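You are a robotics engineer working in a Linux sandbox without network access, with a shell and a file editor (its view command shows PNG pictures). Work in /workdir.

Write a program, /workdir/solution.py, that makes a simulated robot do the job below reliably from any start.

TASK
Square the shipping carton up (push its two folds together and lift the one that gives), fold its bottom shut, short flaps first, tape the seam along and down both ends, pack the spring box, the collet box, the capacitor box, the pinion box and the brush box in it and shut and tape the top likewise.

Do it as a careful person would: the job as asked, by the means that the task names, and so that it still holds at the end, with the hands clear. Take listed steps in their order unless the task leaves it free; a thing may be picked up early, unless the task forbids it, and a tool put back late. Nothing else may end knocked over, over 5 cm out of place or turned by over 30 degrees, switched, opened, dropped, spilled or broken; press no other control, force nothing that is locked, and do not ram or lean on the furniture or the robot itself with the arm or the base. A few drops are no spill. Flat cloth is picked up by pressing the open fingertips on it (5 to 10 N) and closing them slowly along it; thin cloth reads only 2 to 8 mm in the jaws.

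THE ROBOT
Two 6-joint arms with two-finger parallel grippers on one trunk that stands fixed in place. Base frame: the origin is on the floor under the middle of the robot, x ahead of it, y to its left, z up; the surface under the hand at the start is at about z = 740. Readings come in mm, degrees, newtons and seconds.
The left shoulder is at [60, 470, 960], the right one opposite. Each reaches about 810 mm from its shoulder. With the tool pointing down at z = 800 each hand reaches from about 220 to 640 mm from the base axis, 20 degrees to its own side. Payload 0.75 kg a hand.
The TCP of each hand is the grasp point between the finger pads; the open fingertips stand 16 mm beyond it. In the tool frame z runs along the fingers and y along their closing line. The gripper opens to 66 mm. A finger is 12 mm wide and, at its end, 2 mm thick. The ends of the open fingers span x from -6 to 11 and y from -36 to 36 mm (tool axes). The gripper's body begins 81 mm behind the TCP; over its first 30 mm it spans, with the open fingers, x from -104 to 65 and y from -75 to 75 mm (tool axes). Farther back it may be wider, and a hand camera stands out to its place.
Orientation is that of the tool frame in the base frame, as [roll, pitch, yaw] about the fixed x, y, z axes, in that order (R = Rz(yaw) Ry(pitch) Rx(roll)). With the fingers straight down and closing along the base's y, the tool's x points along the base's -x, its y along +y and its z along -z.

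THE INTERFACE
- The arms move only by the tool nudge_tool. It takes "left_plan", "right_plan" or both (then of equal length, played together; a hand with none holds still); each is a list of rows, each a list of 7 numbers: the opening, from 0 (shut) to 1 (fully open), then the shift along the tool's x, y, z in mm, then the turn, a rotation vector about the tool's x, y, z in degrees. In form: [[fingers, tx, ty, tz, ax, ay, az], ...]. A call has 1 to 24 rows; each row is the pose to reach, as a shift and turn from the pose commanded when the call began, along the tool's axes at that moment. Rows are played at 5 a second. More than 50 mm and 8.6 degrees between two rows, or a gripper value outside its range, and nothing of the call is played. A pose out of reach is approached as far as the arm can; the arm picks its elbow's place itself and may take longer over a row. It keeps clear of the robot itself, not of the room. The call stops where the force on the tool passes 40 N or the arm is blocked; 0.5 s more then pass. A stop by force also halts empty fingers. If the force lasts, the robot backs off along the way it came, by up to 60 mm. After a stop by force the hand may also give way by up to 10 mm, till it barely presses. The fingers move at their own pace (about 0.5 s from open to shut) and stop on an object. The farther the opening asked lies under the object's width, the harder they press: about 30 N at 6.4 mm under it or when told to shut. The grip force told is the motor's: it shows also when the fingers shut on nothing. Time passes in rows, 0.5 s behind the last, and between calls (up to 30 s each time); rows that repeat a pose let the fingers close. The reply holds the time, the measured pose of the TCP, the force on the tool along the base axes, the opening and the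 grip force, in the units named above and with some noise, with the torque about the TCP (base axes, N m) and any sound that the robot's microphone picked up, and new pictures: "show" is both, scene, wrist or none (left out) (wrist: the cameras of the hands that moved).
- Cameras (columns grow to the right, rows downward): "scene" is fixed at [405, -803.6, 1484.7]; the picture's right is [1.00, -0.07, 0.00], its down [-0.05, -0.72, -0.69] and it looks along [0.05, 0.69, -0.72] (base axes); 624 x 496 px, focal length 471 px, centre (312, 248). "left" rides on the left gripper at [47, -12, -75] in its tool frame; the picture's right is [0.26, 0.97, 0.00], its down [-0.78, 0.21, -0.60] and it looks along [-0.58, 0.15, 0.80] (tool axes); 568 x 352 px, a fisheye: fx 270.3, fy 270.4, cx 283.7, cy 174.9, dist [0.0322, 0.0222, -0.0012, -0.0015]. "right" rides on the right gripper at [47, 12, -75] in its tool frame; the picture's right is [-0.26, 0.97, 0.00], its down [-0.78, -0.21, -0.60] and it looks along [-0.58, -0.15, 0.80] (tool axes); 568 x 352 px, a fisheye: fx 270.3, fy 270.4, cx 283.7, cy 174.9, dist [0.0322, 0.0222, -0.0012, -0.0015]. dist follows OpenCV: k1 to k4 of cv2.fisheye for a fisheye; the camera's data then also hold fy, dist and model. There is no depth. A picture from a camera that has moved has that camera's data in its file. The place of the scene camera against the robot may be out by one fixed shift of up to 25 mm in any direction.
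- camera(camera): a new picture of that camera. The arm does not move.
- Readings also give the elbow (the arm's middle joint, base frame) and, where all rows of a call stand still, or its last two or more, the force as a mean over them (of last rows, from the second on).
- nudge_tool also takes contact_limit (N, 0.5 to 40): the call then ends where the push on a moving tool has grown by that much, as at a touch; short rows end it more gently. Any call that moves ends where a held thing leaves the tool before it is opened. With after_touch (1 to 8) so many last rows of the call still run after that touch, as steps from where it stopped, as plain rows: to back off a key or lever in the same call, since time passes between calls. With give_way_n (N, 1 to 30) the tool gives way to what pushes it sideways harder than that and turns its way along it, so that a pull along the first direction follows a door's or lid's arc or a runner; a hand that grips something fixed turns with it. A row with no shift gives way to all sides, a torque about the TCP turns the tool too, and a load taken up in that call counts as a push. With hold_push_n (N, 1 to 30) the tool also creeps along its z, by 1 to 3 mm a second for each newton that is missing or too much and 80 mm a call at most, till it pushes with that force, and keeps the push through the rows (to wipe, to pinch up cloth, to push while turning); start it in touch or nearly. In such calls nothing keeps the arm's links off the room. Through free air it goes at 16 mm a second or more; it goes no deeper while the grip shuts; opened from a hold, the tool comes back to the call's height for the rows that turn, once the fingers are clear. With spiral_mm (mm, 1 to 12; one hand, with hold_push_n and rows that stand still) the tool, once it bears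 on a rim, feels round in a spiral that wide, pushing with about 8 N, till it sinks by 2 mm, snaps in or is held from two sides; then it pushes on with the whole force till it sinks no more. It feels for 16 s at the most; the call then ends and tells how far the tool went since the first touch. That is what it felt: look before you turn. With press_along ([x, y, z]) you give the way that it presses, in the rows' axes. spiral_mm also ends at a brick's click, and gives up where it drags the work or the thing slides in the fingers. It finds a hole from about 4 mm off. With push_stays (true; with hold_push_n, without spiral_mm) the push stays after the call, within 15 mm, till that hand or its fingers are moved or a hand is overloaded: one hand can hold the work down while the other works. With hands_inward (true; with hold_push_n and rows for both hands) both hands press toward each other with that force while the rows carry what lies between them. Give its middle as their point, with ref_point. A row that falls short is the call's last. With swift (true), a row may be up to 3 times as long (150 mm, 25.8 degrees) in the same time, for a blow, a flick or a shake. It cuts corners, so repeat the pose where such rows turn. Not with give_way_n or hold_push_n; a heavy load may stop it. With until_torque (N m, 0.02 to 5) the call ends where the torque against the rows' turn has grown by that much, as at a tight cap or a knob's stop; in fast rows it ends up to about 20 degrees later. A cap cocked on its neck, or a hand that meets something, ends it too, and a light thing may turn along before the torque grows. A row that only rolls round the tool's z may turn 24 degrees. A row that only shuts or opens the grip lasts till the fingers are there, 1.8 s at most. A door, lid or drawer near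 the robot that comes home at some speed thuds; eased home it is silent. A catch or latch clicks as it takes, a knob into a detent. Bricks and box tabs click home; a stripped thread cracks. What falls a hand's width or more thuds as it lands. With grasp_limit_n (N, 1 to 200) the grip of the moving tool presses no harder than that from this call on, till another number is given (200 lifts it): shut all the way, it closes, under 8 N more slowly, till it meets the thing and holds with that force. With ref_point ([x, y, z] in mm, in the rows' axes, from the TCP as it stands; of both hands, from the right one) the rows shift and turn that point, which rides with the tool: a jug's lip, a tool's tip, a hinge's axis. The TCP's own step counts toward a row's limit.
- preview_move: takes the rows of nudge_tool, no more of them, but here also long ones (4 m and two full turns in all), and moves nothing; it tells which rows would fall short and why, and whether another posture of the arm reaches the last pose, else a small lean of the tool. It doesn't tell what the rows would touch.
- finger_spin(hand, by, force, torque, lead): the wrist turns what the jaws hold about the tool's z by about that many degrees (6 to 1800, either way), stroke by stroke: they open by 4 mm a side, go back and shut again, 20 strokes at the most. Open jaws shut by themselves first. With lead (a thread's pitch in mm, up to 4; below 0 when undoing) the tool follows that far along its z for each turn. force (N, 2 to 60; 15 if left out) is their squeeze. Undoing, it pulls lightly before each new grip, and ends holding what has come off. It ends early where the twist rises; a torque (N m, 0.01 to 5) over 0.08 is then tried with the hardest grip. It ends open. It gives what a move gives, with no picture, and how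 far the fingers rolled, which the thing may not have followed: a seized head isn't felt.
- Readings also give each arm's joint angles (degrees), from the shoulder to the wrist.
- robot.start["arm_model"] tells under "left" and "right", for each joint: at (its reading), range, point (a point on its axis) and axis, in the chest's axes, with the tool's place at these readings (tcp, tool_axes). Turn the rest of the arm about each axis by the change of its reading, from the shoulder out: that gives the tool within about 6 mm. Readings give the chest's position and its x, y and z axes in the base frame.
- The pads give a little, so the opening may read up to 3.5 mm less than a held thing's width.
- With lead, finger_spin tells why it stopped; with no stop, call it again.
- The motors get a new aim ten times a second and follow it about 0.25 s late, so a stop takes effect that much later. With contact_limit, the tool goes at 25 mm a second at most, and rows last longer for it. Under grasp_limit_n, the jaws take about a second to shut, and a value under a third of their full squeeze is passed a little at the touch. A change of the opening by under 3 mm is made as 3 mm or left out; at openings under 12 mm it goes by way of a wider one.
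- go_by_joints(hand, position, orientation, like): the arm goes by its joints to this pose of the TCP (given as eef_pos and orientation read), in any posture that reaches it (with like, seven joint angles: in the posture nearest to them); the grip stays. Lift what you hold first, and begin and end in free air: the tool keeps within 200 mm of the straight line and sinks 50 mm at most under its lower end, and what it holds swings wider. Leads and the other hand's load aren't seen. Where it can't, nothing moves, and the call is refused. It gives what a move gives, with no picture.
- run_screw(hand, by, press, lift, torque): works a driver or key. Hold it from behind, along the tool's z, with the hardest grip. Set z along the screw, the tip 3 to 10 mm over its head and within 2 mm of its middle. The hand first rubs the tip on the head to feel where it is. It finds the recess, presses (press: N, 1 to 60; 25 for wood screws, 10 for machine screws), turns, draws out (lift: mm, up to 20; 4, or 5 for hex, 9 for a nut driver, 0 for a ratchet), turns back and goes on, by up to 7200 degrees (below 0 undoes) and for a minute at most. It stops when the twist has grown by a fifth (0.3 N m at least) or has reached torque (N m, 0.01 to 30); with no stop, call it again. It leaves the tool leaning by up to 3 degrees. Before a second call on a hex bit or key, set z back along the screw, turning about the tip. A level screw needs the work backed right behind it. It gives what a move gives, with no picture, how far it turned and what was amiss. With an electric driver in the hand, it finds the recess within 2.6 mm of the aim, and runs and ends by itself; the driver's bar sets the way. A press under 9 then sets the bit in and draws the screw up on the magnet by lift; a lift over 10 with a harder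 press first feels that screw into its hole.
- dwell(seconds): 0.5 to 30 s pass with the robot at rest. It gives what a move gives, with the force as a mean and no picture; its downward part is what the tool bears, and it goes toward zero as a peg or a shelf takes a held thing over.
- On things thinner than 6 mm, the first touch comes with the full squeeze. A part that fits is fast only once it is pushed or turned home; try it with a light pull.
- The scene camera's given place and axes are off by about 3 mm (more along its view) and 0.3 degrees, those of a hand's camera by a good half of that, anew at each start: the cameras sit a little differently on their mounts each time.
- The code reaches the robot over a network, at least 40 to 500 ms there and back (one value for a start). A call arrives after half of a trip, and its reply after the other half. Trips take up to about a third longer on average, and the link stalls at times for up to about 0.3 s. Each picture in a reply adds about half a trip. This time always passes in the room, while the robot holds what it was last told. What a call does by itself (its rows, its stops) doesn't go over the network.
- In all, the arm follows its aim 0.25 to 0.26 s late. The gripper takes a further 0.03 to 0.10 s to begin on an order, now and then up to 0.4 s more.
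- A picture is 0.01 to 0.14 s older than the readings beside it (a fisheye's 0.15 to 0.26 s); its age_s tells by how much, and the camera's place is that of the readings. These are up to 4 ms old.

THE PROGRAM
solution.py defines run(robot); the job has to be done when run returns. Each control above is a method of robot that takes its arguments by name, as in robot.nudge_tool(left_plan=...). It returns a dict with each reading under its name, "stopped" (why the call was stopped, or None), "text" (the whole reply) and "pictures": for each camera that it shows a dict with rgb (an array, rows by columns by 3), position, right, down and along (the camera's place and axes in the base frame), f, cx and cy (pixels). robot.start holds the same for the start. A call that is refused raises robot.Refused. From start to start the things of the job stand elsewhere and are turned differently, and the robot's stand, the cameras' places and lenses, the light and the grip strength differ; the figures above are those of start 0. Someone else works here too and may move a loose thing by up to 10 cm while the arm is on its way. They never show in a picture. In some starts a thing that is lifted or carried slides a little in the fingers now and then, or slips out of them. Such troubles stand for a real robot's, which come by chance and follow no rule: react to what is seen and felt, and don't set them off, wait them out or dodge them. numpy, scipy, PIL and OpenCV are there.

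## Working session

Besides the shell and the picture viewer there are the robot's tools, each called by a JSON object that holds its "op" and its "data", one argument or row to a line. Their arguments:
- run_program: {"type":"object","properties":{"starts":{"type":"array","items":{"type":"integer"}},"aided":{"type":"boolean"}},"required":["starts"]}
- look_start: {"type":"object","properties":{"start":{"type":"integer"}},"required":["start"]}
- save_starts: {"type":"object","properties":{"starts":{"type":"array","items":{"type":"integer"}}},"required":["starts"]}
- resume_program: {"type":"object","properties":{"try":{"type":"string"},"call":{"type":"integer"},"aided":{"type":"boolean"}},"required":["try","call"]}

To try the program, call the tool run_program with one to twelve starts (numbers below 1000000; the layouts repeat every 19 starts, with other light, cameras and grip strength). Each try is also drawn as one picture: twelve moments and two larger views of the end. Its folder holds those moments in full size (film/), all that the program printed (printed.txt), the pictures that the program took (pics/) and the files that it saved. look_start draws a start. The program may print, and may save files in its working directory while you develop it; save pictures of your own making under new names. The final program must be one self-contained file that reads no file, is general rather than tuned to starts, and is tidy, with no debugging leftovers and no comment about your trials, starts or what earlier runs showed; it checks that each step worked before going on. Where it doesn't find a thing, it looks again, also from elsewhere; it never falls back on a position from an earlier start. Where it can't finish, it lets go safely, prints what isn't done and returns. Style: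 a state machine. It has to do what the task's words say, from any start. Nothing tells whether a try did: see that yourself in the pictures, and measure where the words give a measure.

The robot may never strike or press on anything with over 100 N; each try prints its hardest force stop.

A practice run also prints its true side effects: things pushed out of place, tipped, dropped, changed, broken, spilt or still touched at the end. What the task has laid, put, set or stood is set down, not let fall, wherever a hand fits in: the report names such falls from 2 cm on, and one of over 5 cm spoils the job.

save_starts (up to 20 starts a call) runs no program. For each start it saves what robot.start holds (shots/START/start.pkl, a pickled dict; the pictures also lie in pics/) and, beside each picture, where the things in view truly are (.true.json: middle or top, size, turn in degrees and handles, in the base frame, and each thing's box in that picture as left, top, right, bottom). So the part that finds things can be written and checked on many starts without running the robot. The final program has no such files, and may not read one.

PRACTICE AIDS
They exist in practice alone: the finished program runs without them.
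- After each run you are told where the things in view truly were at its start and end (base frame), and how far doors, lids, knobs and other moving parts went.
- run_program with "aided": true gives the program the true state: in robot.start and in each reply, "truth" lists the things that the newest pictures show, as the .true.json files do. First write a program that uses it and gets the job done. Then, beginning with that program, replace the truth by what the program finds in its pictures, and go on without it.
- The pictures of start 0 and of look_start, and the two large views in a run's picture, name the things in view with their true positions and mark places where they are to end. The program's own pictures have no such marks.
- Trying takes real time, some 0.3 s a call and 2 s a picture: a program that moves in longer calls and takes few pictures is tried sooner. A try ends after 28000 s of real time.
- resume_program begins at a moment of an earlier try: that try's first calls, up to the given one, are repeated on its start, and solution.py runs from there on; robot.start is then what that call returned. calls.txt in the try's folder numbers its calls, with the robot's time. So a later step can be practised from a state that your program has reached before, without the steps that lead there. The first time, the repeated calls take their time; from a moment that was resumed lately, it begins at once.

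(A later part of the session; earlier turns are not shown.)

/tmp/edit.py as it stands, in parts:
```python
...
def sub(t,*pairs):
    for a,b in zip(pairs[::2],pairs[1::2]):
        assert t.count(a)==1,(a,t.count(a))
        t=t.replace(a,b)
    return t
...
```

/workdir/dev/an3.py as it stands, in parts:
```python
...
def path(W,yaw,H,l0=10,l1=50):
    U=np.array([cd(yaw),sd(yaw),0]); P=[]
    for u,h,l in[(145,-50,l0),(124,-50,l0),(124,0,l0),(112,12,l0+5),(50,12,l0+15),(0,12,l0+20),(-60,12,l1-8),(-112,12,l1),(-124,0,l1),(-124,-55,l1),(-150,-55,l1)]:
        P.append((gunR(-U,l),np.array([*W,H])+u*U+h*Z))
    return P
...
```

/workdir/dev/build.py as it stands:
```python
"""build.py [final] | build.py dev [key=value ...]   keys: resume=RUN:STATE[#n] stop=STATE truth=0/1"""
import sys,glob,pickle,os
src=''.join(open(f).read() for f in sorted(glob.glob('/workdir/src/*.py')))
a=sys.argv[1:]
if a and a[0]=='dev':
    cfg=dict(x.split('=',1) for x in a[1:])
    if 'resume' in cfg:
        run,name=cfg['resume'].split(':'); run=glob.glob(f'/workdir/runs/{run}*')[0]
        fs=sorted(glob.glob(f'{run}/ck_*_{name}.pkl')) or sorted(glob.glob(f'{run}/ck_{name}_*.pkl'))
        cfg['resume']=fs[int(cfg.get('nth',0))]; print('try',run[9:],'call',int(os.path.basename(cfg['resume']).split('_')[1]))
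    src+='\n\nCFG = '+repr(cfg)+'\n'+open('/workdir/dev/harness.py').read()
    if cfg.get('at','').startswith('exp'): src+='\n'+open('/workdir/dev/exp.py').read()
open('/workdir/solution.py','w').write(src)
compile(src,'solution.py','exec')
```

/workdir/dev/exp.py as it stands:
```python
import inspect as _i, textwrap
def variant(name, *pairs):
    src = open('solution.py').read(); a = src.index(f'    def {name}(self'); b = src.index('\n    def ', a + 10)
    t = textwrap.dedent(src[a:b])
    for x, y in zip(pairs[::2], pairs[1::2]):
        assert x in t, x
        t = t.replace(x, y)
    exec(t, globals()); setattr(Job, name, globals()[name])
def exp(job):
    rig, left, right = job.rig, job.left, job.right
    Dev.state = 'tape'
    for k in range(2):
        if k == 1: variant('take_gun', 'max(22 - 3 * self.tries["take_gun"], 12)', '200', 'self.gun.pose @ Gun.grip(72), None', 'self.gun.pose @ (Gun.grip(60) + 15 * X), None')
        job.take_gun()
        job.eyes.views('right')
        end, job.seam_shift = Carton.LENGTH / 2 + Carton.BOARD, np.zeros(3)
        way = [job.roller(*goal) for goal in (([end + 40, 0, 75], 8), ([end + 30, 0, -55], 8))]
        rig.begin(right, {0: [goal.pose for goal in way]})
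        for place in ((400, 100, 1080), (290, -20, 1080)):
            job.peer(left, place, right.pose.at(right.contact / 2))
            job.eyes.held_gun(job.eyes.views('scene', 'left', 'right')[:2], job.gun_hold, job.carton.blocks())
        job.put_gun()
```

View /workdir/runs/109_start21/film.png

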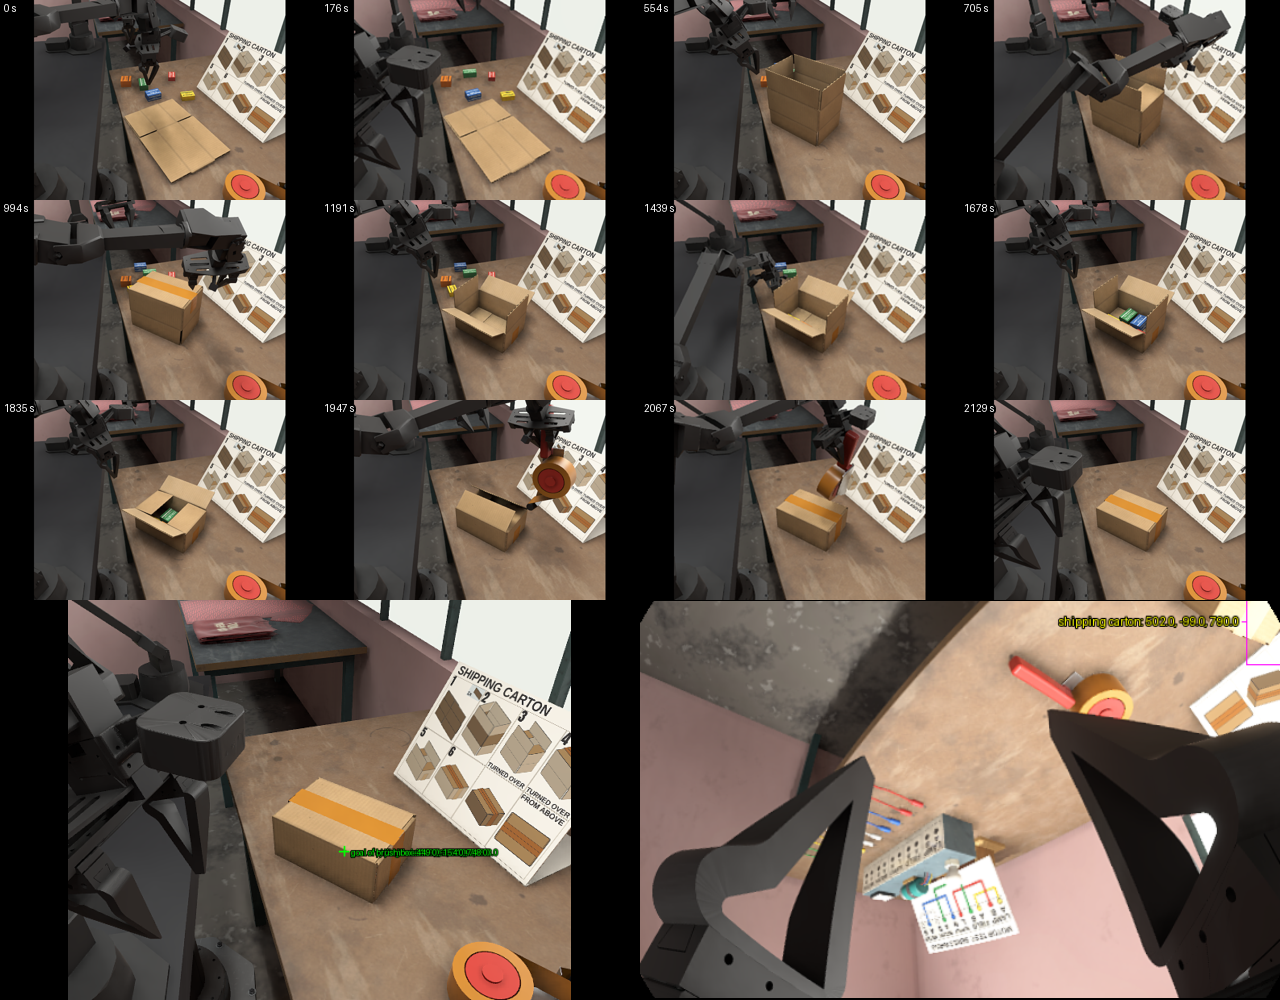

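```bash
cd /workdir; ls runs/109_start21/film runs/109_start21 | grep -v "^ck_\|^rec_"
```

```text
runs/109_start21:
calls.txt
film
film.png
log.txt
pics
plays.txt
printed.txt
solution.py

runs/109_start21/film:
00_0s.png
01_176s.png
02_554s.png
03_705s.png
04_994s.png
05_1191s.png
06_1439s.png
07_1678s.png
08_1835s.png
09_1947s.png
10_2067s.png
11_2129s.png
```

```bash
cd /workdir; python - <<'E'
import sys; sys.path.insert(0,'/workdir/dev'); from ed import F
F('40').sub('''    SLOTS = {"pinion": (0, -45, 10, 270), "spring": (-69, -32, 19, 180), "brush": (70, -32, 19, 0),
             "collet": (-30, 35, -11, 270), "capacitor": (31, 36, -11, 270)}''','''    SLOTS = {"spring": (-69, -32, 19, 180), "collet": (-30, 35, -11, 270), "capacitor": (31, 36, -11, 270),
             "pinion": (0, -45, 10, 270), "brush": (70, -32, 19, 0)}''')
E
python dev/build.py dev
```

```text
(no output)
```

{"op": "run_program", "data": {
  "starts": [57,58,61,63,66,68,69,70,71,72,73,74],
  "aided": true
}}

```text
start 57: the program ran to its end; ended at 2340 s after 900 calls; force stops 0; side effects: none; picture: runs/111_start57/film.png
truly, at the start (base frame, mm): shipping carton middle [422.0, -254.0, 742.0], turned -56.0 degrees; spring box middle [583.0, 19.0, 753.0], turned 175.0 degrees; shipping carton inside top [387.0, -278.0, 818.0], turned -56.0 degrees; collet box middle [509.0, 152.0, 755.0], turned 123.0 degrees; capacitor box middle [377.0, 64.0, 756.0], turned 170.0 degrees; pinion box middle [358.0, 172.0, 758.0], turned -117.0 degrees; brush box middle [491.0, -15.0, 752.0], turned 129.0 degrees; shipping carton front bottom flap middle [350.0, -302.0, 742.0], turned to 0.0 degrees (shut 90.0, open 0.0); shipping carton left bottom flap middle [334.0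, -271.0, 748.0], turned to 0.0 degrees (shut 90.0, open 0.0); shipping carton back bottom flap middle [433.0, -427.0, 751.0], turned to 0.0 degrees (shut 90.0, open 0.0); shipping carton left wall middle [402.0, -225.0, 748.0], turned to 2.0 degrees (shut 90.0, open 0.0); shipping carton back wall middle [505.0, -379.0, 751.0], turned to 178.0 degrees (shut 90.0, open 0.0); shipping carton right bottom flap middle [456.0, -454.0, 744.0], turned to -0.0 degrees (shut 90.0, open 0.0); shipping carton right wall middle [524.0, -408.0, 744.0], turned to 2.0 degrees (shut 90.0, open 0.0); shipping carton left top flap middle [471.0, -179.0, 748.0], turned to 0.0 degrees (shut 90.0, open 0.0); shipping carton front top flap middle [494.0, -206.0, 742.0], turned to 0.0 degrees (shut 90.0, open 0.0)
truly, at the end (base frame, mm): shipping carton middle [498.0, -99.0, 790.0], turned -42.0 degrees; shipping carton inside top [447.0, -157.0, 748.0], turned -42.0 degrees
truly, parts that move: shipping carton front bottom flap turns from 90 (shut) to 0 (open) degrees: 0 at the start, -1.2 to 90.3 on the way, 90 at the end; shipping carton left bottom flap turns from 90 (shut) to 0 (open) degrees: 0 at the start, -1.3 to 143 on the way, 89.7 at the end; shipping carton back bottom flap turns from 90 (shut) to 0 (open) degrees: 0 at the start, -6 to 90.3 on the way, 90 at the end; shipping carton left wall turns from 90 (shut) to 0 (open) degrees: 2 at the start, 2 to 135 on the way, 87.6 at the end; shipping carton back wall turns from 90 (shut) to 0 (open) degrees: 178 at the start, 45 to 178 on the way, 92.4 at the end; shipping carton right bottom flap turns from 90 (shut) to 0 (open) degrees: -0 at the start, -4.2 to 145.7 on the way, 89.7 at the end; shipping carton right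 wall turns from 90 (shut) to 0 (open) degrees: 2 at the start, 2 to 135 on the way, 87.6 at the end; shipping carton left top flap turns from 90 (shut) to 0 (open) degrees: 0 at the start, -0.2 to 142.5 on the way, 90 at the end
pack: the fingers have missed the collet box
The carton is packed, shut and taped.
end r=1864 cpu=79

start 58: the program ran to its end; ended at 2248 s after 911 calls; force stops 0; side effects: none; picture: runs/111_start58/film.png
truly, at the start (base frame, mm): shipping carton middle [499.0, -151.0, 742.0], turned -73.0 degrees; spring box middle [354.0, 261.0, 753.0], turned -102.0 degrees; shipping carton inside top [458.0, -163.0, 818.0], turned -73.0 degrees; collet box middle [385.0, 162.0, 755.0], turned -50.0 degrees; capacitor box middle [387.0, 47.0, 756.0], turned 134.0 degrees; pinion box middle [475.0, 183.0, 758.0], turned 106.0 degrees; brush box middle [551.0, 96.0, 752.0], turned -33.0 degrees; shipping carton left bottom flap middle [410.0, -141.0, 748.0], turned to 0.0 degrees (shut 90.0, open 0.0); shipping carton front bottom flap middle [416.0, -176.0, 742.0], turned to 0.0 degrees (shut 90.0, open 0.0); shipping carton left wall middle [489.0, -117.0, 748.0], turned to 2.0 degrees (shut 90.0, open 0.0); shipping carton back bottom flap middle [458.0, -319.0, 751.0], turned to 0.0 degrees (shut 90.0, open 0.0); shipping carton left top flap middle [568.0, -94.0, 748.0], turned to 0.0 degrees (shut 90.0, open 0.0); shipping carton back wall middle [541.0, -295.0, 751.0], turned to 178.0 degrees (shut 90.0, open 0.0); shipping carton front top flap middle [581.0, -127.0, 742.0], turned to 0.0 degrees (shut 90.0, open 0.0); shipping carton back top flap middle [624.0, -270.0, 751.0], turned to 0.0 degrees (shut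 90.0, open 0.0)
truly, at the end (base frame, mm): shipping carton middle [501.0, -98.0, 790.0], turned -44.0 degrees; shipping carton inside top [448.0, -153.0, 748.0], turned -44.0 degrees
truly, parts that move: shipping carton left bottom flap turns from 90 (shut) to 0 (open) degrees: 0 at the start, -1 to 142.7 on the way, 89.7 at the end; shipping carton front bottom flap turns from 90 (shut) to 0 (open) degrees: 0 at the start, -1.8 to 90.3 on the way, 90 at the end; shipping carton left wall turns from 90 (shut) to 0 (open) degrees: 2 at the start, 2 to 135 on the way, 88.2 at the end; shipping carton back bottom flap turns from 90 (shut) to 0 (open) degrees: 0 at the start, -8.1 to 90.5 on the way, 90 at the end; shipping carton left top flap turns from 90 (shut) to 0 (open) degrees: 0 at the start, -1 to 142.5 on the way, 90 at the end; shipping carton back wall turns from 90 (shut) to 0 (open) degrees: 178 at the start, 45 to 178 on the way, 91.8 at the end; shipping carton front top flap turns from 90 (shut) to 0 (open) degrees: 0 at the start, -88.9 to 90.4 on the way, 90.3 at the end; shipping carton back top flap turns from 90 (shut) to 0 (open) degrees: 0 at the start, -102 to 90.3 on the way, 90.1 at the end
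!! STOP 437 stopped in row 4 (left hand): the held thing left the tool; the commanded pose is now the measured one
pack: stopped in row 4 (left hand): the held thing left the tool; the commanded pose is now the measured one
!! STOP 479 stopped in row 8 (right hand): the held thing left the tool; the commanded pose is now the measured one
pack: stopped in row 8 (right hand): the held thing left the tool; the commanded pose is now the measured one
The carton is packed, shut and taped.
end r=1790 cpu=90

start 61: the program ran to its end; ended at 2206 s after 852 calls; force stops 0; side effects: none; picture: runs/111_start61/film.png
truly, at the start (base frame, mm): shipping carton middle [471.0, -193.0, 742.0], turned -95.0 degrees; spring box middle [531.0, 99.0, 753.0], turned -130.0 degrees; shipping carton inside top [429.0, -190.0, 818.0], turned -95.0 degrees; collet box middle [452.0, 55.0, 755.0], turned 92.0 degrees; capacitor box middle [357.0, 45.0, 756.0], turned 25.0 degrees; pinion box middle [302.0, -49.0, 758.0], turned 63.0 degrees; brush box middle [323.0, 176.0, 752.0], turned -115.0 degrees; shipping carton back bottom flap middle [373.0, -336.0, 751.0], turned to 0.0 degrees (shut 90.0, open 0.0); shipping carton back wall middle [459.0, -343.0, 751.0], turned to 178.0 degrees (shut 90.0, open 0.0); shipping carton right bottom flap middle [374.0, -371.0, 744.0], turned to -0.0 degrees (shut 90.0, open 0.0); shipping carton back top flap middle [545.0, -350.0, 751.0], turned to 0.0 degrees (shut 90.0, open 0.0); shipping carton front bottom flap middle [385.0, -186.0, 742.0], turned to 0.0 degrees (shut 90.0, open 0.0); shipping carton left bottom flap middle [392.0, -151.0, 748.0], turned to 0.0 degrees (shut 90.0, open 0.0); shipping carton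 left wall middle [474.0, -158.0, 748.0], turned to 2.0 degrees (shut 90.0, open 0.0); shipping carton front top flap middle [557.0, -200.0, 742.0], turned to 0.0 degrees (shut 90.0, open 0.0); shipping carton left top flap middle [556.0, -165.0, 748.0], turned to 0.0 degrees (shut 90.0, open 0.0)
truly, at the end (base frame, mm): shipping carton middle [506.0, -103.0, 790.0], turned -47.0 degrees; shipping carton inside top [450.0, -156.0, 748.0], turned -47.0 degrees; red tape gun middle [468.0, -603.0, 769.0], turned 21.0 degrees
truly, parts that move: shipping carton back bottom flap turns from 90 (shut) to 0 (open) degrees: 0 at the start, -8.2 to 90.3 on the way, 90 at the end; shipping carton back wall turns from 90 (shut) to 0 (open) degrees: 178 at the start, 45 to 178 on the way, 91.7 at the end; shipping carton right bottom flap turns from 90 (shut) to 0 (open) degrees: -0 at the start, -3.5 to 145.8 on the way, 89.7 at the end; shipping carton back top flap turns from 90 (shut) to 0 (open) degrees: 0 at the start, -98.6 to 90.3 on the way, 90.1 at the end; shipping carton front bottom flap turns from 90 (shut) to 0 (open) degrees: 0 at the start, -1.5 to 90.3 on the way, 90 at the end; shipping carton left bottom flap turns from 90 (shut) to 0 (open) degrees: 0 at the start, -1.4 to 142.5 on the way, 89.7 at the end; shipping carton left wall turns from 90 (shut) to 0 (open) degrees: 2 at the start, 2 to 135 on the way, 88.3 at the end; shipping carton front top flap turns from 90 (shut) to 0 (open) degrees: 0 at the start, -88.5 to 90.4 on the way, 90.3 at the end
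pack: the fingers have missed the capacitor box
The carton is packed, shut and taped.
end r=1802 cpu=81

start 63: the program ran to its end; ended at 2052 s after 874 calls; force stops 0; side effects: none; picture: runs/111_start63/film.png
truly, at the start (base frame, mm): shipping carton middle [468.0, -57.0, 742.0], turned -81.0 degrees; spring box middle [525.0, 141.0, 753.0], turned -42.0 degrees; shipping carton inside top [426.0, -64.0, 818.0], turned -81.0 degrees; collet box middle [333.0, 118.0, 755.0], turned 95.0 degrees; capacitor box middle [486.0, 237.0, 756.0], turned -6.0 degrees; pinion box middle [308.0, 254.0, 758.0], turned 154.0 degrees; brush box middle [421.0, 142.0, 752.0], turned 155.0 degrees; shipping carton front bottom flap middle [382.0, -71.0, 742.0], turned to 0.0 degrees (shut 90.0, open 0.0); shipping carton back bottom flap middle [406.0, -219.0, 751.0], turned to 0.0 degrees (shut 90.0, open 0.0); shipping carton left bottom flap middle [381.0, -35.0, 748.0], turned to 0.0 degrees (shut 90.0, open 0.0); shipping carton right bottom flap middle [415.0, -253.0, 744.0], turned to -0.0 degrees (shut 90.0, open 0.0); shipping carton left wall middle [462.0, -22.0, 748.0], turned to 2.0 degrees (shut 90.0, open 0.0); shipping carton back wall middle [491.0, -205.0, 751.0], turned to 178.0 degrees (shut 90.0, open 0.0); shipping carton right wall middle [497.0, -240.0, 744.0], turned to 2.0 degrees (shut 90.0, open 0.0); shipping carton left top flap middle [544.0, -10.0, 748.0], turned to 0.0 degrees (shut 90.0, open 0.0); shipping carton front top flap middle [553.0, -44.0, 742.0], turned to 0.0 degrees (shut 90.0, open 0.0)
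truly, at the end (base frame, mm): shipping carton middle [509.0, -88.0, 790.0], turned -45.0 degrees; shipping carton inside top [455.0, -143.0, 748.0], turned -45.0 degrees
truly, parts that move: shipping carton front bottom flap turns from 90 (shut) to 0 (open) degrees: 0 at the start, -0.4 to 90.3 on the way, 90.1 at the end; shipping carton back bottom flap turns from 90 (shut) to 0 (open) degrees: 0 at the start, -14 to 90.5 on the way, 90 at the end; shipping carton left bottom flap turns from 90 (shut) to 0 (open) degrees: 0 at the start, -1.5 to 142.2 on the way, 89.7 at the end; shipping carton right bottom flap turns from 90 (shut) to 0 (open) degrees: -0 at the start, -3.7 to 144.4 on the way, 89.7 at the end; shipping carton left wall turns from 90 (shut) to 0 (open) degrees: 2 at the start, 2 to 135 on the way, 87.4 at the end; shipping carton back wall turns from 90 (shut) to 0 (open) degrees: 178 at the start, 45 to 178 on the way, 92.6 at the end; shipping carton right wall turns from 90 (shut) to 0 (open) degrees: 2 at the start, 2 to 135 on the way, 87.4 at the end; shipping carton left top flap turns from 90 (shut) to 0 (open) degrees: 0 at the start, 0 to 142.5 on the way, 90 at the end
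The carton is packed, shut and taped.
end r=1663 cpu=82

start 66: the program ran to its end; ended at 1934 s after 832 calls; force stops 0; side effects: none; picture: runs/111_start66/film.png
truly, at the start (base frame, mm): spring box middle [281.0, 104.0, 753.0], turned -96.0 degrees; shipping carton inside top [410.0, -80.0, 818.0], turned -93.0 degrees; collet box middle [345.0, 268.0, 755.0], turned 63.0 degrees; capacitor box middle [580.0, 114.0, 756.0], turned 108.0 degrees; pinion box middle [503.0, 182.0, 758.0], turned -7.0 degrees; brush box middle [401.0, 151.0, 752.0], turned 77.0 degrees; shipping carton front bottom flap middle [366.0, -78.0, 742.0], turned to 0.0 degrees (shut 90.0, open 0.0); shipping carton left bottom flap middle [372.0, -43.0, 748.0], turned to 0.0 degrees (shut 90.0, open 0.0); shipping carton back bottom flap middle [357.0, -227.0, 751.0], turned to 0.0 degrees (shut 90.0, open 0.0); shipping carton left wall middle [454.0, -48.0, 748.0], turned to 2.0 degrees (shut 90.0, open 0.0); shipping carton right bottom flap middle [359.0, -263.0, 744.0], turned to -0.0 degrees (shut 90.0, open 0.0); shipping carton back wall middle [443.0, -233.0, 751.0], turned to 178.0 degrees (shut 90.0, open 0.0); shipping carton right wall middle [441.0, -268.0, 744.0], turned to 2.0 degrees (shut 90.0, open 0.0); shipping carton left top flap middle [537.0, -53.0, 748.0], turned to 0.0 degrees (shut 90.0, open 0.0); shipping carton front top flap middle [538.0, -88.0, 742.0], turned to 0.0 degrees (shut 90.0, open 0.0); shipping carton back top flap middle [529.0, -238.0, 751.0], turned to 0.0 degrees (shut 90.0, open 0.0)
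truly, at the end (base frame, mm): shipping carton middle [501.0, -102.0, 790.0], turned -47.0 degrees; shipping carton inside top [445.0, -154.0, 748.0], turned -47.0 degrees
truly, parts that move: shipping carton front bottom flap turns from 90 (shut) to 0 (open) degrees: 0 at the start, -5.3 to 90.3 on the way, 90 at the end; shipping carton left bottom flap turns from 90 (shut) to 0 (open) degrees: 0 at the start, -0.5 to 142.5 on the way, 89.7 at the end; shipping carton back bottom flap turns from 90 (shut) to 0 (open) degrees: 0 at the start, -8.9 to 90.4 on the way, 90 at the end; shipping carton left wall turns from 90 (shut) to 0 (open) degrees: 2 at the start, 2 to 131.5 on the way, 87.5 at the end; shipping carton right bottom flap turns from 90 (shut) to 0 (open) degrees: -0 at the start, -0 to 146.1 on the way, 89.7 at the end; shipping carton back wall turns from 90 (shut) to 0 (open) degrees: 178 at the start, 48.5 to 178 on the way, 92.5 at the end; shipping carton right wall turns from 90 (shut) to 0 (open) degrees: 2 at the start, 2 to 131.5 on the way, 87.5 at the end; shipping carton left top flap turns from 90 (shut) to 0 (open) degrees: 0 at the start, -0.1 to 142.5 on the way, 90 at the end
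seek: a box is not in sight
!! STOP 496 stopped in row 6 (left hand): the held thing left the tool; the commanded pose is now the measured one
pack: stopped in row 6 (left hand): the held thing left the tool; the commanded pose is now the measured one
pack: the fingers have missed the pinion box
The carton is packed, shut and taped.
end r=1564 cpu=82

start 68: the program ran to its end; ended at 2255 s after 841 calls; force stops 0; side effects: none; picture: runs/111_start68/film.png
truly, at the start (base frame, mm): shipping carton middle [456.0, -153.0, 742.0], turned -71.0 degrees; spring box middle [329.0, 196.0, 753.0], turned 74.0 degrees; shipping carton inside top [417.0, -167.0, 818.0], turned -71.0 degrees; collet box middle [425.0, 69.0, 755.0], turned 102.0 degrees; capacitor box middle [542.0, 163.0, 756.0], turned -89.0 degrees; pinion box middle [513.0, 307.0, 758.0], turned 4.0 degrees; brush box middle [552.0, 78.0, 752.0], turned 154.0 degrees; shipping carton back bottom flap middle [425.0, -324.0, 751.0], turned to 0.0 degrees (shut 90.0, open 0.0); shipping carton front bottom flap middle [375.0, -182.0, 742.0], turned to 0.0 degrees (shut 90.0, open 0.0); shipping carton left bottom flap middle [367.0, -148.0, 748.0], turned to 0.0 degrees (shut 90.0, open 0.0); shipping carton back wall middle [506.0, -295.0, 751.0], turned to 178.0 degrees (shut 90.0, open 0.0); shipping carton right bottom flap middle [440.0, -355.0, 744.0], turned to -0.0 degrees (shut 90.0, open 0.0); shipping carton left wall middle [445.0, -120.0, 748.0], turned to 2.0 degrees (shut 90.0, open 0.0); shipping carton right wall middle [518.0, -328.0, 744.0], turned to 2.0 degrees (shut 90.0, open 0.0); shipping carton back top flap middle [588.0, -266.0, 751.0], turned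 to 0.0 degrees (shut 90.0, open 0.0); shipping carton front top flap middle [538.0, -125.0, 742.0], turned to 0.0 degrees (shut 90.0, open 0.0)
truly, at the end (base frame, mm): shipping carton middle [484.0, -97.0, 790.0], turned -36.0 degrees; shipping carton inside top [439.0, -159.0, 748.0], turned -36.0 degrees
truly, parts that move: shipping carton back bottom flap turns from 90 (shut) to 0 (open) degrees: 0 at the start, -8 to 90.6 on the way, 90 at the end; shipping carton front bottom flap turns from 90 (shut) to 0 (open) degrees: 0 at the start, -1.5 to 90.3 on the way, 90 at the end; shipping carton left bottom flap turns from 90 (shut) to 0 (open) degrees: 0 at the start, -1.5 to 143.1 on the way, 89.7 at the end; shipping carton back wall turns from 90 (shut) to 0 (open) degrees: 178 at the start, 45 to 178 on the way, 92 at the end; shipping carton right bottom flap turns from 90 (shut) to 0 (open) degrees: -0 at the start, -5.6 to 142.8 on the way, 89.7 at the end; shipping carton left wall turns from 90 (shut) to 0 (open) degrees: 2 at the start, 2 to 135 on the way, 88 at the end; shipping carton right wall turns from 90 (shut) to 0 (open) degrees: 2 at the start, 2 to 135 on the way, 88 at the end; shipping carton back top flap turns from 90 (shut) to 0 (open) degrees: 0 at the start, -98.8 to 90.3 on the way, 90 at the end
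!! 139 left hand out of reach, approached as far as the arm can: row 1 (row 1: the arm can't take that pose from this posture; short by 0.0 
The carton is packed, shut and taped.
end r=1754 cpu=82

start 69: the program ran to its end; ended at 2092 s after 874 calls; force stops 0; side effects: none; picture: runs/111_start69/film.png
truly, at the start (base frame, mm): shipping carton middle [449.0, -268.0, 742.0], turned -82.0 degrees; spring box middle [457.0, 69.0, 753.0], turned 81.0 degrees; shipping carton inside top [407.0, -275.0, 818.0], turned -82.0 degrees; collet box middle [375.0, 127.0, 755.0], turned -21.0 degrees; capacitor box middle [316.0, 30.0, 756.0], turned 90.0 degrees; pinion box middle [400.0, -22.0, 758.0], turned 121.0 degrees; brush box middle [567.0, -12.0, 752.0], turned 170.0 degrees; shipping carton front bottom flap middle [363.0, -281.0, 742.0], turned to 0.0 degrees (shut 90.0, open 0.0); shipping carton left bottom flap middle [362.0, -246.0, 748.0], turned to 0.0 degrees (shut 90.0, open 0.0); shipping carton left wall middle [444.0, -234.0, 748.0], turned to 2.0 degrees (shut 90.0, open 0.0); shipping carton back wall middle [470.0, -417.0, 751.0], turned to 178.0 degrees (shut 90.0, open 0.0); shipping carton back bottom flap middle [385.0, -429.0, 751.0], turned to 0.0 degrees (shut 90.0, open 0.0); shipping carton left top flap middle [525.0, -222.0, 748.0], turned to 0.0 degrees (shut 90.0, open 0.0); shipping carton front top flap middle [534.0, -256.0, 742.0], turned to 0.0 degrees (shut 90.0, open 0.0); shipping carton right bottom flap middle [394.0, -464.0, 744.0], turned to -0.0 degrees (shut 90.0, open 0.0); shipping carton right wall middle [476.0, -452.0, 744.0], turned to 2.0 degrees (shut 90.0, open 0.0)
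truly, at the end (base frame, mm): shipping carton middle [480.0, -104.0, 790.0], turned -42.0 degrees; shipping carton inside top [429.0, -162.0, 748.0], turned -42.0 degrees
truly, parts that move: shipping carton front bottom flap turns from 90 (shut) to 0 (open) degrees: 0 at the start, 0 to 90.3 on the way, 90 at the end; shipping carton left bottom flap turns from 90 (shut) to 0 (open) degrees: 0 at the start, -1.9 to 145.9 on the way, 89.7 at the end; shipping carton left wall turns from 90 (shut) to 0 (open) degrees: 2 at the start, 2 to 135 on the way, 88.1 at the end; shipping carton back wall turns from 90 (shut) to 0 (open) degrees: 178 at the start, 45 to 178 on the way, 91.9 at the end; shipping carton back bottom flap turns from 90 (shut) to 0 (open) degrees: 0 at the start, -10.3 to 90.3 on the way, 90 at the end; shipping carton left top flap turns from 90 (shut) to 0 (open) degrees: 0 at the start, -3.2 to 142.5 on the way, 90 at the end; shipping carton front top flap turns from 90 (shut) to 0 (open) degrees: 0 at the start, -104.4 to 90.3 on the way, 90.3 at the end; shipping carton right bottom flap turns from 90 (shut) to 0 (open) degrees: -0 at the start, -2.9 to 147.1 on the way, 89.7 at the end
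solution.py:2118: UserWarning: Optimal rotation is not uniquely or poorly defined for the given sets of vectors.
  A, B = np.array(A), np.array(B); R = Rotation.align_vectors(B - B.mean(0), A - A.mean(0))[0].as_matrix(); p = B.mean(0) - R @ A.mean(0)
The carton is packed, shut and taped.
end r=1694 cpu=79

start 70: the program ran to its end; ended at 2132 s after 854 calls; force stops 0; side effects: none; picture: runs/111_start70/film.png
truly, at the start (base frame, mm): shipping carton middle [468.0, -157.0, 742.0], turned -81.0 degrees; spring box middle [299.0, 15.0, 753.0], turned -166.0 degrees; shipping carton inside top [426.0, -164.0, 818.0], turned -81.0 degrees; collet box middle [334.0, 137.0, 755.0], turned 130.0 degrees; capacitor box middle [383.0, 19.0, 756.0], turned -81.0 degrees; pinion box middle [474.0, 189.0, 758.0], turned -179.0 degrees; brush box middle [493.0, 88.0, 752.0], turned -100.0 degrees; shipping carton front bottom flap middle [382.0, -171.0, 742.0], turned to 0.0 degrees (shut 90.0, open 0.0); shipping carton left bottom flap middle [381.0, -135.0, 748.0], turned to 0.0 degrees (shut 90.0, open 0.0); shipping carton back bottom flap middle [406.0, -319.0, 751.0], turned to 0.0 degrees (shut 90.0, open 0.0); shipping carton left wall middle [462.0, -122.0, 748.0], turned to 2.0 degrees (shut 90.0, open 0.0); shipping carton right bottom flap middle [415.0, -353.0, 744.0], turned to -0.0 degrees (shut 90.0, open 0.0); shipping carton back wall middle [491.0, -305.0, 751.0], turned to 178.0 degrees (shut 90.0, open 0.0); shipping carton right wall middle [497.0, -340.0, 744.0], turned to 2.0 degrees (shut 90.0, open 0.0); shipping carton left top flap middle [544.0, -109.0, 748.0], turned to 0.0 degrees (shut 90.0, open 0.0); shipping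 carton front top flap middle [553.0, -143.0, 742.0], turned to 0.0 degrees (shut 90.0, open 0.0)
truly, at the end (base frame, mm): shipping carton middle [499.0, -97.0, 790.0], turned -42.0 degrees; shipping carton inside top [448.0, -154.0, 748.0], turned -42.0 degrees
truly, parts that move: shipping carton front bottom flap turns from 90 (shut) to 0 (open) degrees: 0 at the start, -0.1 to 90.3 on the way, 90 at the end; shipping carton left bottom flap turns from 90 (shut) to 0 (open) degrees: 0 at the start, -5.7 to 142.5 on the way, 89.7 at the end; shipping carton back bottom flap turns from 90 (shut) to 0 (open) degrees: 0 at the start, -7.7 to 90.3 on the way, 90 at the end; shipping carton left wall turns from 90 (shut) to 0 (open) degrees: 2 at the start, 2 to 135 on the way, 89 at the end; shipping carton right bottom flap turns from 90 (shut) to 0 (open) degrees: -0 at the start, -3.7 to 141.6 on the way, 89.7 at the end; shipping carton back wall turns from 90 (shut) to 0 (open) degrees: 178 at the start, 45 to 178 on the way, 91 at the end; shipping carton right wall turns from 90 (shut) to 0 (open) degrees: 2 at the start, 2 to 135 on the way, 89 at the end; shipping carton left top flap turns from 90 (shut) to 0 (open) degrees: 0 at the start, 0 to 142.5 on the way, 90.1 at the end
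The carton is packed, shut and taped.
end r=1668 cpu=80

start 71: the program ran to its end; ended at 1993 s after 840 calls; force stops 0; side effects: none; picture: runs/111_start71/film.png
truly, at the start (base frame, mm): shipping carton middle [462.0, -41.0, 742.0], turned -97.0 degrees; spring box middle [302.0, 197.0, 753.0], turned 113.0 degrees; shipping carton inside top [420.0, -36.0, 818.0], turned -97.0 degrees; collet box middle [303.0, 300.0, 755.0], turned -41.0 degrees; capacitor box middle [405.0, 155.0, 756.0], turned -81.0 degrees; pinion box middle [529.0, 182.0, 758.0], turned 48.0 degrees; brush box middle [299.0, 96.0, 752.0], turned 173.0 degrees; shipping carton front bottom flap middle [376.0, -31.0, 742.0], turned to 0.0 degrees (shut 90.0, open 0.0); shipping carton back bottom flap middle [359.0, -180.0, 751.0], turned to 0.0 degrees (shut 90.0, open 0.0); shipping carton left bottom flap middle [384.0, 3.0, 748.0], turned to 0.0 degrees (shut 90.0, open 0.0); shipping carton right bottom flap middle [358.0, -215.0, 744.0], turned to -0.0 degrees (shut 90.0, open 0.0); shipping carton back wall middle [444.0, -190.0, 751.0], turned to 178.0 degrees (shut 90.0, open 0.0); shipping carton left wall middle [466.0, -6.0, 748.0], turned to 2.0 degrees (shut 90.0, open 0.0); shipping carton right wall middle [440.0, -225.0, 744.0], turned to 2.0 degrees (shut 90.0, open 0.0); shipping carton front top flap middle [547.0, -51.0, 742.0], turned to 0.0 degrees (shut 90.0, open 0.0); shipping carton back top flap middle [530.0, -200.0, 751.0], turned to 0.0 degrees (shut 90.0, open 0.0)
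truly, at the end (base frame, mm): shipping carton middle [507.0, -102.0, 790.0], turned -46.0 degrees; shipping carton inside top [452.0, -155.0, 748.0], turned -46.0 degrees
truly, parts that move: shipping carton front bottom flap turns from 90 (shut) to 0 (open) degrees: 0 at the start, -1.5 to 90.3 on the way, 90 at the end; shipping carton back bottom flap turns from 90 (shut) to 0 (open) degrees: 0 at the start, -4.6 to 90.4 on the way, 90 at the end; shipping carton left bottom flap turns from 90 (shut) to 0 (open) degrees: 0 at the start, -1.4 to 143 on the way, 89.7 at the end; shipping carton right bottom flap turns from 90 (shut) to 0 (open) degrees: -0 at the start, -4.9 to 142.3 on the way, 89.7 at the end; shipping carton back wall turns from 90 (shut) to 0 (open) degrees: 178 at the start, 45 to 178 on the way, 91 at the end; shipping carton left wall turns from 90 (shut) to 0 (open) degrees: 2 at the start, 2 to 135 on the way, 89 at the end; shipping carton right wall turns from 90 (shut) to 0 (open) degrees: 2 at the start, 2 to 135 on the way, 89 at the end; shipping carton front top flap turns from 90 (shut) to 0 (open) degrees: 0 at the start, -101.2 to 90.4 on the way, 90.3 at the end
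seek: a box is not in sight
The carton is packed, shut and taped.
end r=1652 cpu=86

start 72: the program ran to its end; ended at 1894 s after 798 calls; force stops 0; side effects: none; picture: runs/111_start72/film.png
truly, at the start (base frame, mm): shipping carton middle [468.0, -143.0, 742.0], turned -75.0 degrees; spring box middle [331.0, 90.0, 753.0], turned 2.0 degrees; shipping carton inside top [428.0, -154.0, 818.0], turned -75.0 degrees; collet box middle [566.0, 96.0, 755.0], turned 117.0 degrees; capacitor box middle [478.0, 195.0, 756.0], turned -23.0 degrees; pinion box middle [328.0, 183.0, 758.0], turned -26.0 degrees; brush box middle [438.0, 68.0, 752.0], turned 55.0 degrees; shipping carton front bottom flap middle [385.0, -166.0, 742.0], turned to 0.0 degrees (shut 90.0, open 0.0); shipping carton back bottom flap middle [424.0, -311.0, 751.0], turned to 0.0 degrees (shut 90.0, open 0.0); shipping carton left bottom flap middle [380.0, -131.0, 748.0], turned to 0.0 degrees (shut 90.0, open 0.0); shipping carton left wall middle [459.0, -109.0, 748.0], turned to 2.0 degrees (shut 90.0, open 0.0); shipping carton right bottom flap middle [437.0, -343.0, 744.0], turned to -0.0 degrees (shut 90.0, open 0.0); shipping carton back wall middle [508.0, -288.0, 751.0], turned to 178.0 degrees (shut 90.0, open 0.0); shipping carton left top flap middle [539.0, -88.0, 748.0], turned to 0.0 degrees (shut 90.0, open 0.0); shipping carton right wall middle [517.0, -322.0, 744.0], turned to 2.0 degrees (shut 90.0, open 0.0); shipping carton front top flap middle [552.0, -121.0, 742.0], turned to 0.0 degrees (shut 90.0, open 0.0)
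truly, at the end (base frame, mm): shipping carton middle [495.0, -101.0, 790.0], turned -41.0 degrees; shipping carton inside top [444.0, -159.0, 748.0], turned -41.0 degrees
truly, parts that move: shipping carton front bottom flap turns from 90 (shut) to 0 (open) degrees: 0 at the start, -1.5 to 90.3 on the way, 90 at the end; shipping carton back bottom flap turns from 90 (shut) to 0 (open) degrees: 0 at the start, -9.5 to 90.3 on the way, 90 at the end; shipping carton left bottom flap turns from 90 (shut) to 0 (open) degrees: 0 at the start, -4.9 to 143.1 on the way, 89.7 at the end; shipping carton left wall turns from 90 (shut) to 0 (open) degrees: 2 at the start, 2 to 135 on the way, 88.3 at the end; shipping carton right bottom flap turns from 90 (shut) to 0 (open) degrees: -0 at the start, -5.1 to 145.4 on the way, 89.7 at the end; shipping carton back wall turns from 90 (shut) to 0 (open) degrees: 178 at the start, 45 to 178 on the way, 91.7 at the end; shipping carton left top flap turns from 90 (shut) to 0 (open) degrees: 0 at the start, -0.5 to 142.5 on the way, 90 at the end; shipping carton right wall turns from 90 (shut) to 0 (open) degrees: 2 at the start, 2 to 135 on the way, 88.3 at the end
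The carton is packed, shut and taped.
end r=1542 cpu=82

start 73: the program ran to its end; ended at 2151 s after 869 calls; force stops 0; side effects: none; picture: runs/111_start73/film.png
truly, at the start (base frame, mm): shipping carton middle [496.0, -186.0, 742.0], turned -73.0 degrees; spring box middle [493.0, 232.0, 753.0], turned -134.0 degrees; shipping carton inside top [456.0, -198.0, 818.0], turned -73.0 degrees; collet box middle [298.0, 104.0, 755.0], turned 137.0 degrees; capacitor box middle [464.0, 4.0, 756.0], turned 71.0 degrees; pinion box middle [289.0, 194.0, 758.0], turned 21.0 degrees; brush box middle [348.0, -7.0, 752.0], turned -83.0 degrees; shipping carton left bottom flap middle [407.0, -177.0, 748.0], turned to 0.0 degrees (shut 90.0, open 0.0); shipping carton front bottom flap middle [414.0, -211.0, 742.0], turned to 0.0 degrees (shut 90.0, open 0.0); shipping carton left wall middle [486.0, -152.0, 748.0], turned to 2.0 degrees (shut 90.0, open 0.0); shipping carton back bottom flap middle [458.0, -354.0, 751.0], turned to 0.0 degrees (shut 90.0, open 0.0); shipping carton back wall middle [541.0, -329.0, 751.0], turned to 178.0 degrees (shut 90.0, open 0.0); shipping carton left top flap middle [565.0, -128.0, 748.0], turned to 0.0 degrees (shut 90.0, open 0.0); shipping carton front top flap middle [579.0, -160.0, 742.0], turned to 0.0 degrees (shut 90.0, open 0.0); shipping carton back top flap middle [623.0, -304.0, 751.0], turned to 0.0 degrees (shut 90.0, open 0.0)
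truly, at the end (base frame, mm): shipping carton middle [499.0, -118.0, 790.0], turned -45.0 degrees; shipping carton inside top [445.0, -173.0, 748.0], turned -45.0 degrees
truly, parts that move: shipping carton left bottom flap turns from 90 (shut) to 0 (open) degrees: 0 at the start, -1.1 to 143.3 on the way, 89.7 at the end; shipping carton front bottom flap turns from 90 (shut) to 0 (open) degrees: 0 at the start, -1.7 to 90.3 on the way, 90 at the end; shipping carton left wall turns from 90 (shut) to 0 (open) degrees: 2 at the start, 2 to 135 on the way, 87.9 at the end; shipping carton back bottom flap turns from 90 (shut) to 0 (open) degrees: 0 at the start, -7 to 90.3 on the way, 90 at the end; shipping carton back wall turns from 90 (shut) to 0 (open) degrees: 178 at the start, 45 to 178 on the way, 92.1 at the end; shipping carton left top flap turns from 90 (shut) to 0 (open) degrees: 0 at the start, -2.8 to 142.5 on the way, 90 at the end; shipping carton front top flap turns from 90 (shut) to 0 (open) degrees: 0 at the start, -106.1 to 90.3 on the way, 90.3 at the end; shipping carton back top flap turns from 90 (shut) to 0 (open) degrees: 0 at the start, -100 to 90.3 on the way, 90.1 at the end
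!! 168 left hand out of reach, approached as far as the arm can: row 1 (row 1: the arm can't take that pose from this posture; short by 0.0 
!! STOP 757 stopped in row 5 (right hand): the held thing left the tool; the commanded pose is now the measured one
take_gun: stopped in row 5 (right hand): the held thing left the tool; the commanded pose is now the measured one
The carton is packed, shut and taped.
end r=1667 cpu=82

start 74: the program ran to its end; ended at 1888 s after 802 calls; force stops 0; side effects: none; picture: runs/111_start74/film.png
truly, at the start (base frame, mm): shipping carton middle [362.0, -101.0, 742.0], turned -66.0 degrees; spring box middle [317.0, 106.0, 753.0], turned -157.0 degrees; shipping carton inside top [323.0, -118.0, 818.0], turned -66.0 degrees; collet box middle [554.0, 73.0, 755.0], turned -72.0 degrees; capacitor box middle [430.0, 112.0, 756.0], turned -74.0 degrees; pinion box middle [512.0, 170.0, 758.0], turned 71.0 degrees; brush box middle [421.0, 228.0, 752.0], turned 12.0 degrees; shipping carton left bottom flap middle [272.0, -103.0, 748.0], turned to 0.0 degrees (shut 90.0, open 0.0); shipping carton front bottom flap middle [283.0, -136.0, 742.0], turned to 0.0 degrees (shut 90.0, open 0.0); shipping carton left wall middle [347.0, -69.0, 748.0], turned to 2.0 degrees (shut 90.0, open 0.0); shipping carton back bottom flap middle [344.0, -273.0, 751.0], turned to 0.0 degrees (shut 90.0, open 0.0); shipping carton left top flap middle [423.0, -36.0, 748.0], turned to 0.0 degrees (shut 90.0, open 0.0); shipping carton back wall middle [423.0, -238.0, 751.0], turned to 178.0 degrees (shut 90.0, open 0.0); shipping carton front top flap middle [440.0, -66.0, 742.0], turned to 0.0 degrees (shut 90.0, open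 0.0); shipping carton right bottom flap middle [362.0, -304.0, 744.0], turned to -0.0 degrees (shut 90.0, open 0.0); shipping carton right wall middle [437.0, -270.0, 744.0], turned to 2.0 degrees (shut 90.0, open 0.0)
truly, at the end (base frame, mm): shipping carton middle [507.0, -94.0, 790.0], turned -46.0 degrees; shipping carton inside top [452.0, -148.0, 748.0], turned -46.0 degrees
truly, parts that move: shipping carton left bottom flap turns from 90 (shut) to 0 (open) degrees: 0 at the start, -1.5 to 142.6 on the way, 89.7 at the end; shipping carton front bottom flap turns from 90 (shut) to 0 (open) degrees: 0 at the start, -0.8 to 90.3 on the way, 90 at the end; shipping carton left wall turns from 90 (shut) to 0 (open) degrees: 2 at the start, 2 to 135 on the way, 88.3 at the end; shipping carton back bottom flap turns from 90 (shut) to 0 (open) degrees: 0 at the start, -6.9 to 90.3 on the way, 90 at the end; shipping carton left top flap turns from 90 (shut) to 0 (open) degrees: 0 at the start, -1.1 to 142.5 on the way, 90 at the end; shipping carton back wall turns from 90 (shut) to 0 (open) degrees: 178 at the start, 45 to 178 on the way, 91.7 at the end; shipping carton front top flap turns from 90 (shut) to 0 (open) degrees: 0 at the start, -88.3 to 90.4 on the way, 90.3 at the end; shipping carton right bottom flap turns from 90 (shut) to 0 (open) degrees: -0 at the start, -4.1 to 144.2 on the way, 89.7 at the end
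The carton is packed, shut and taped.
end r=1572 cpu=79
```

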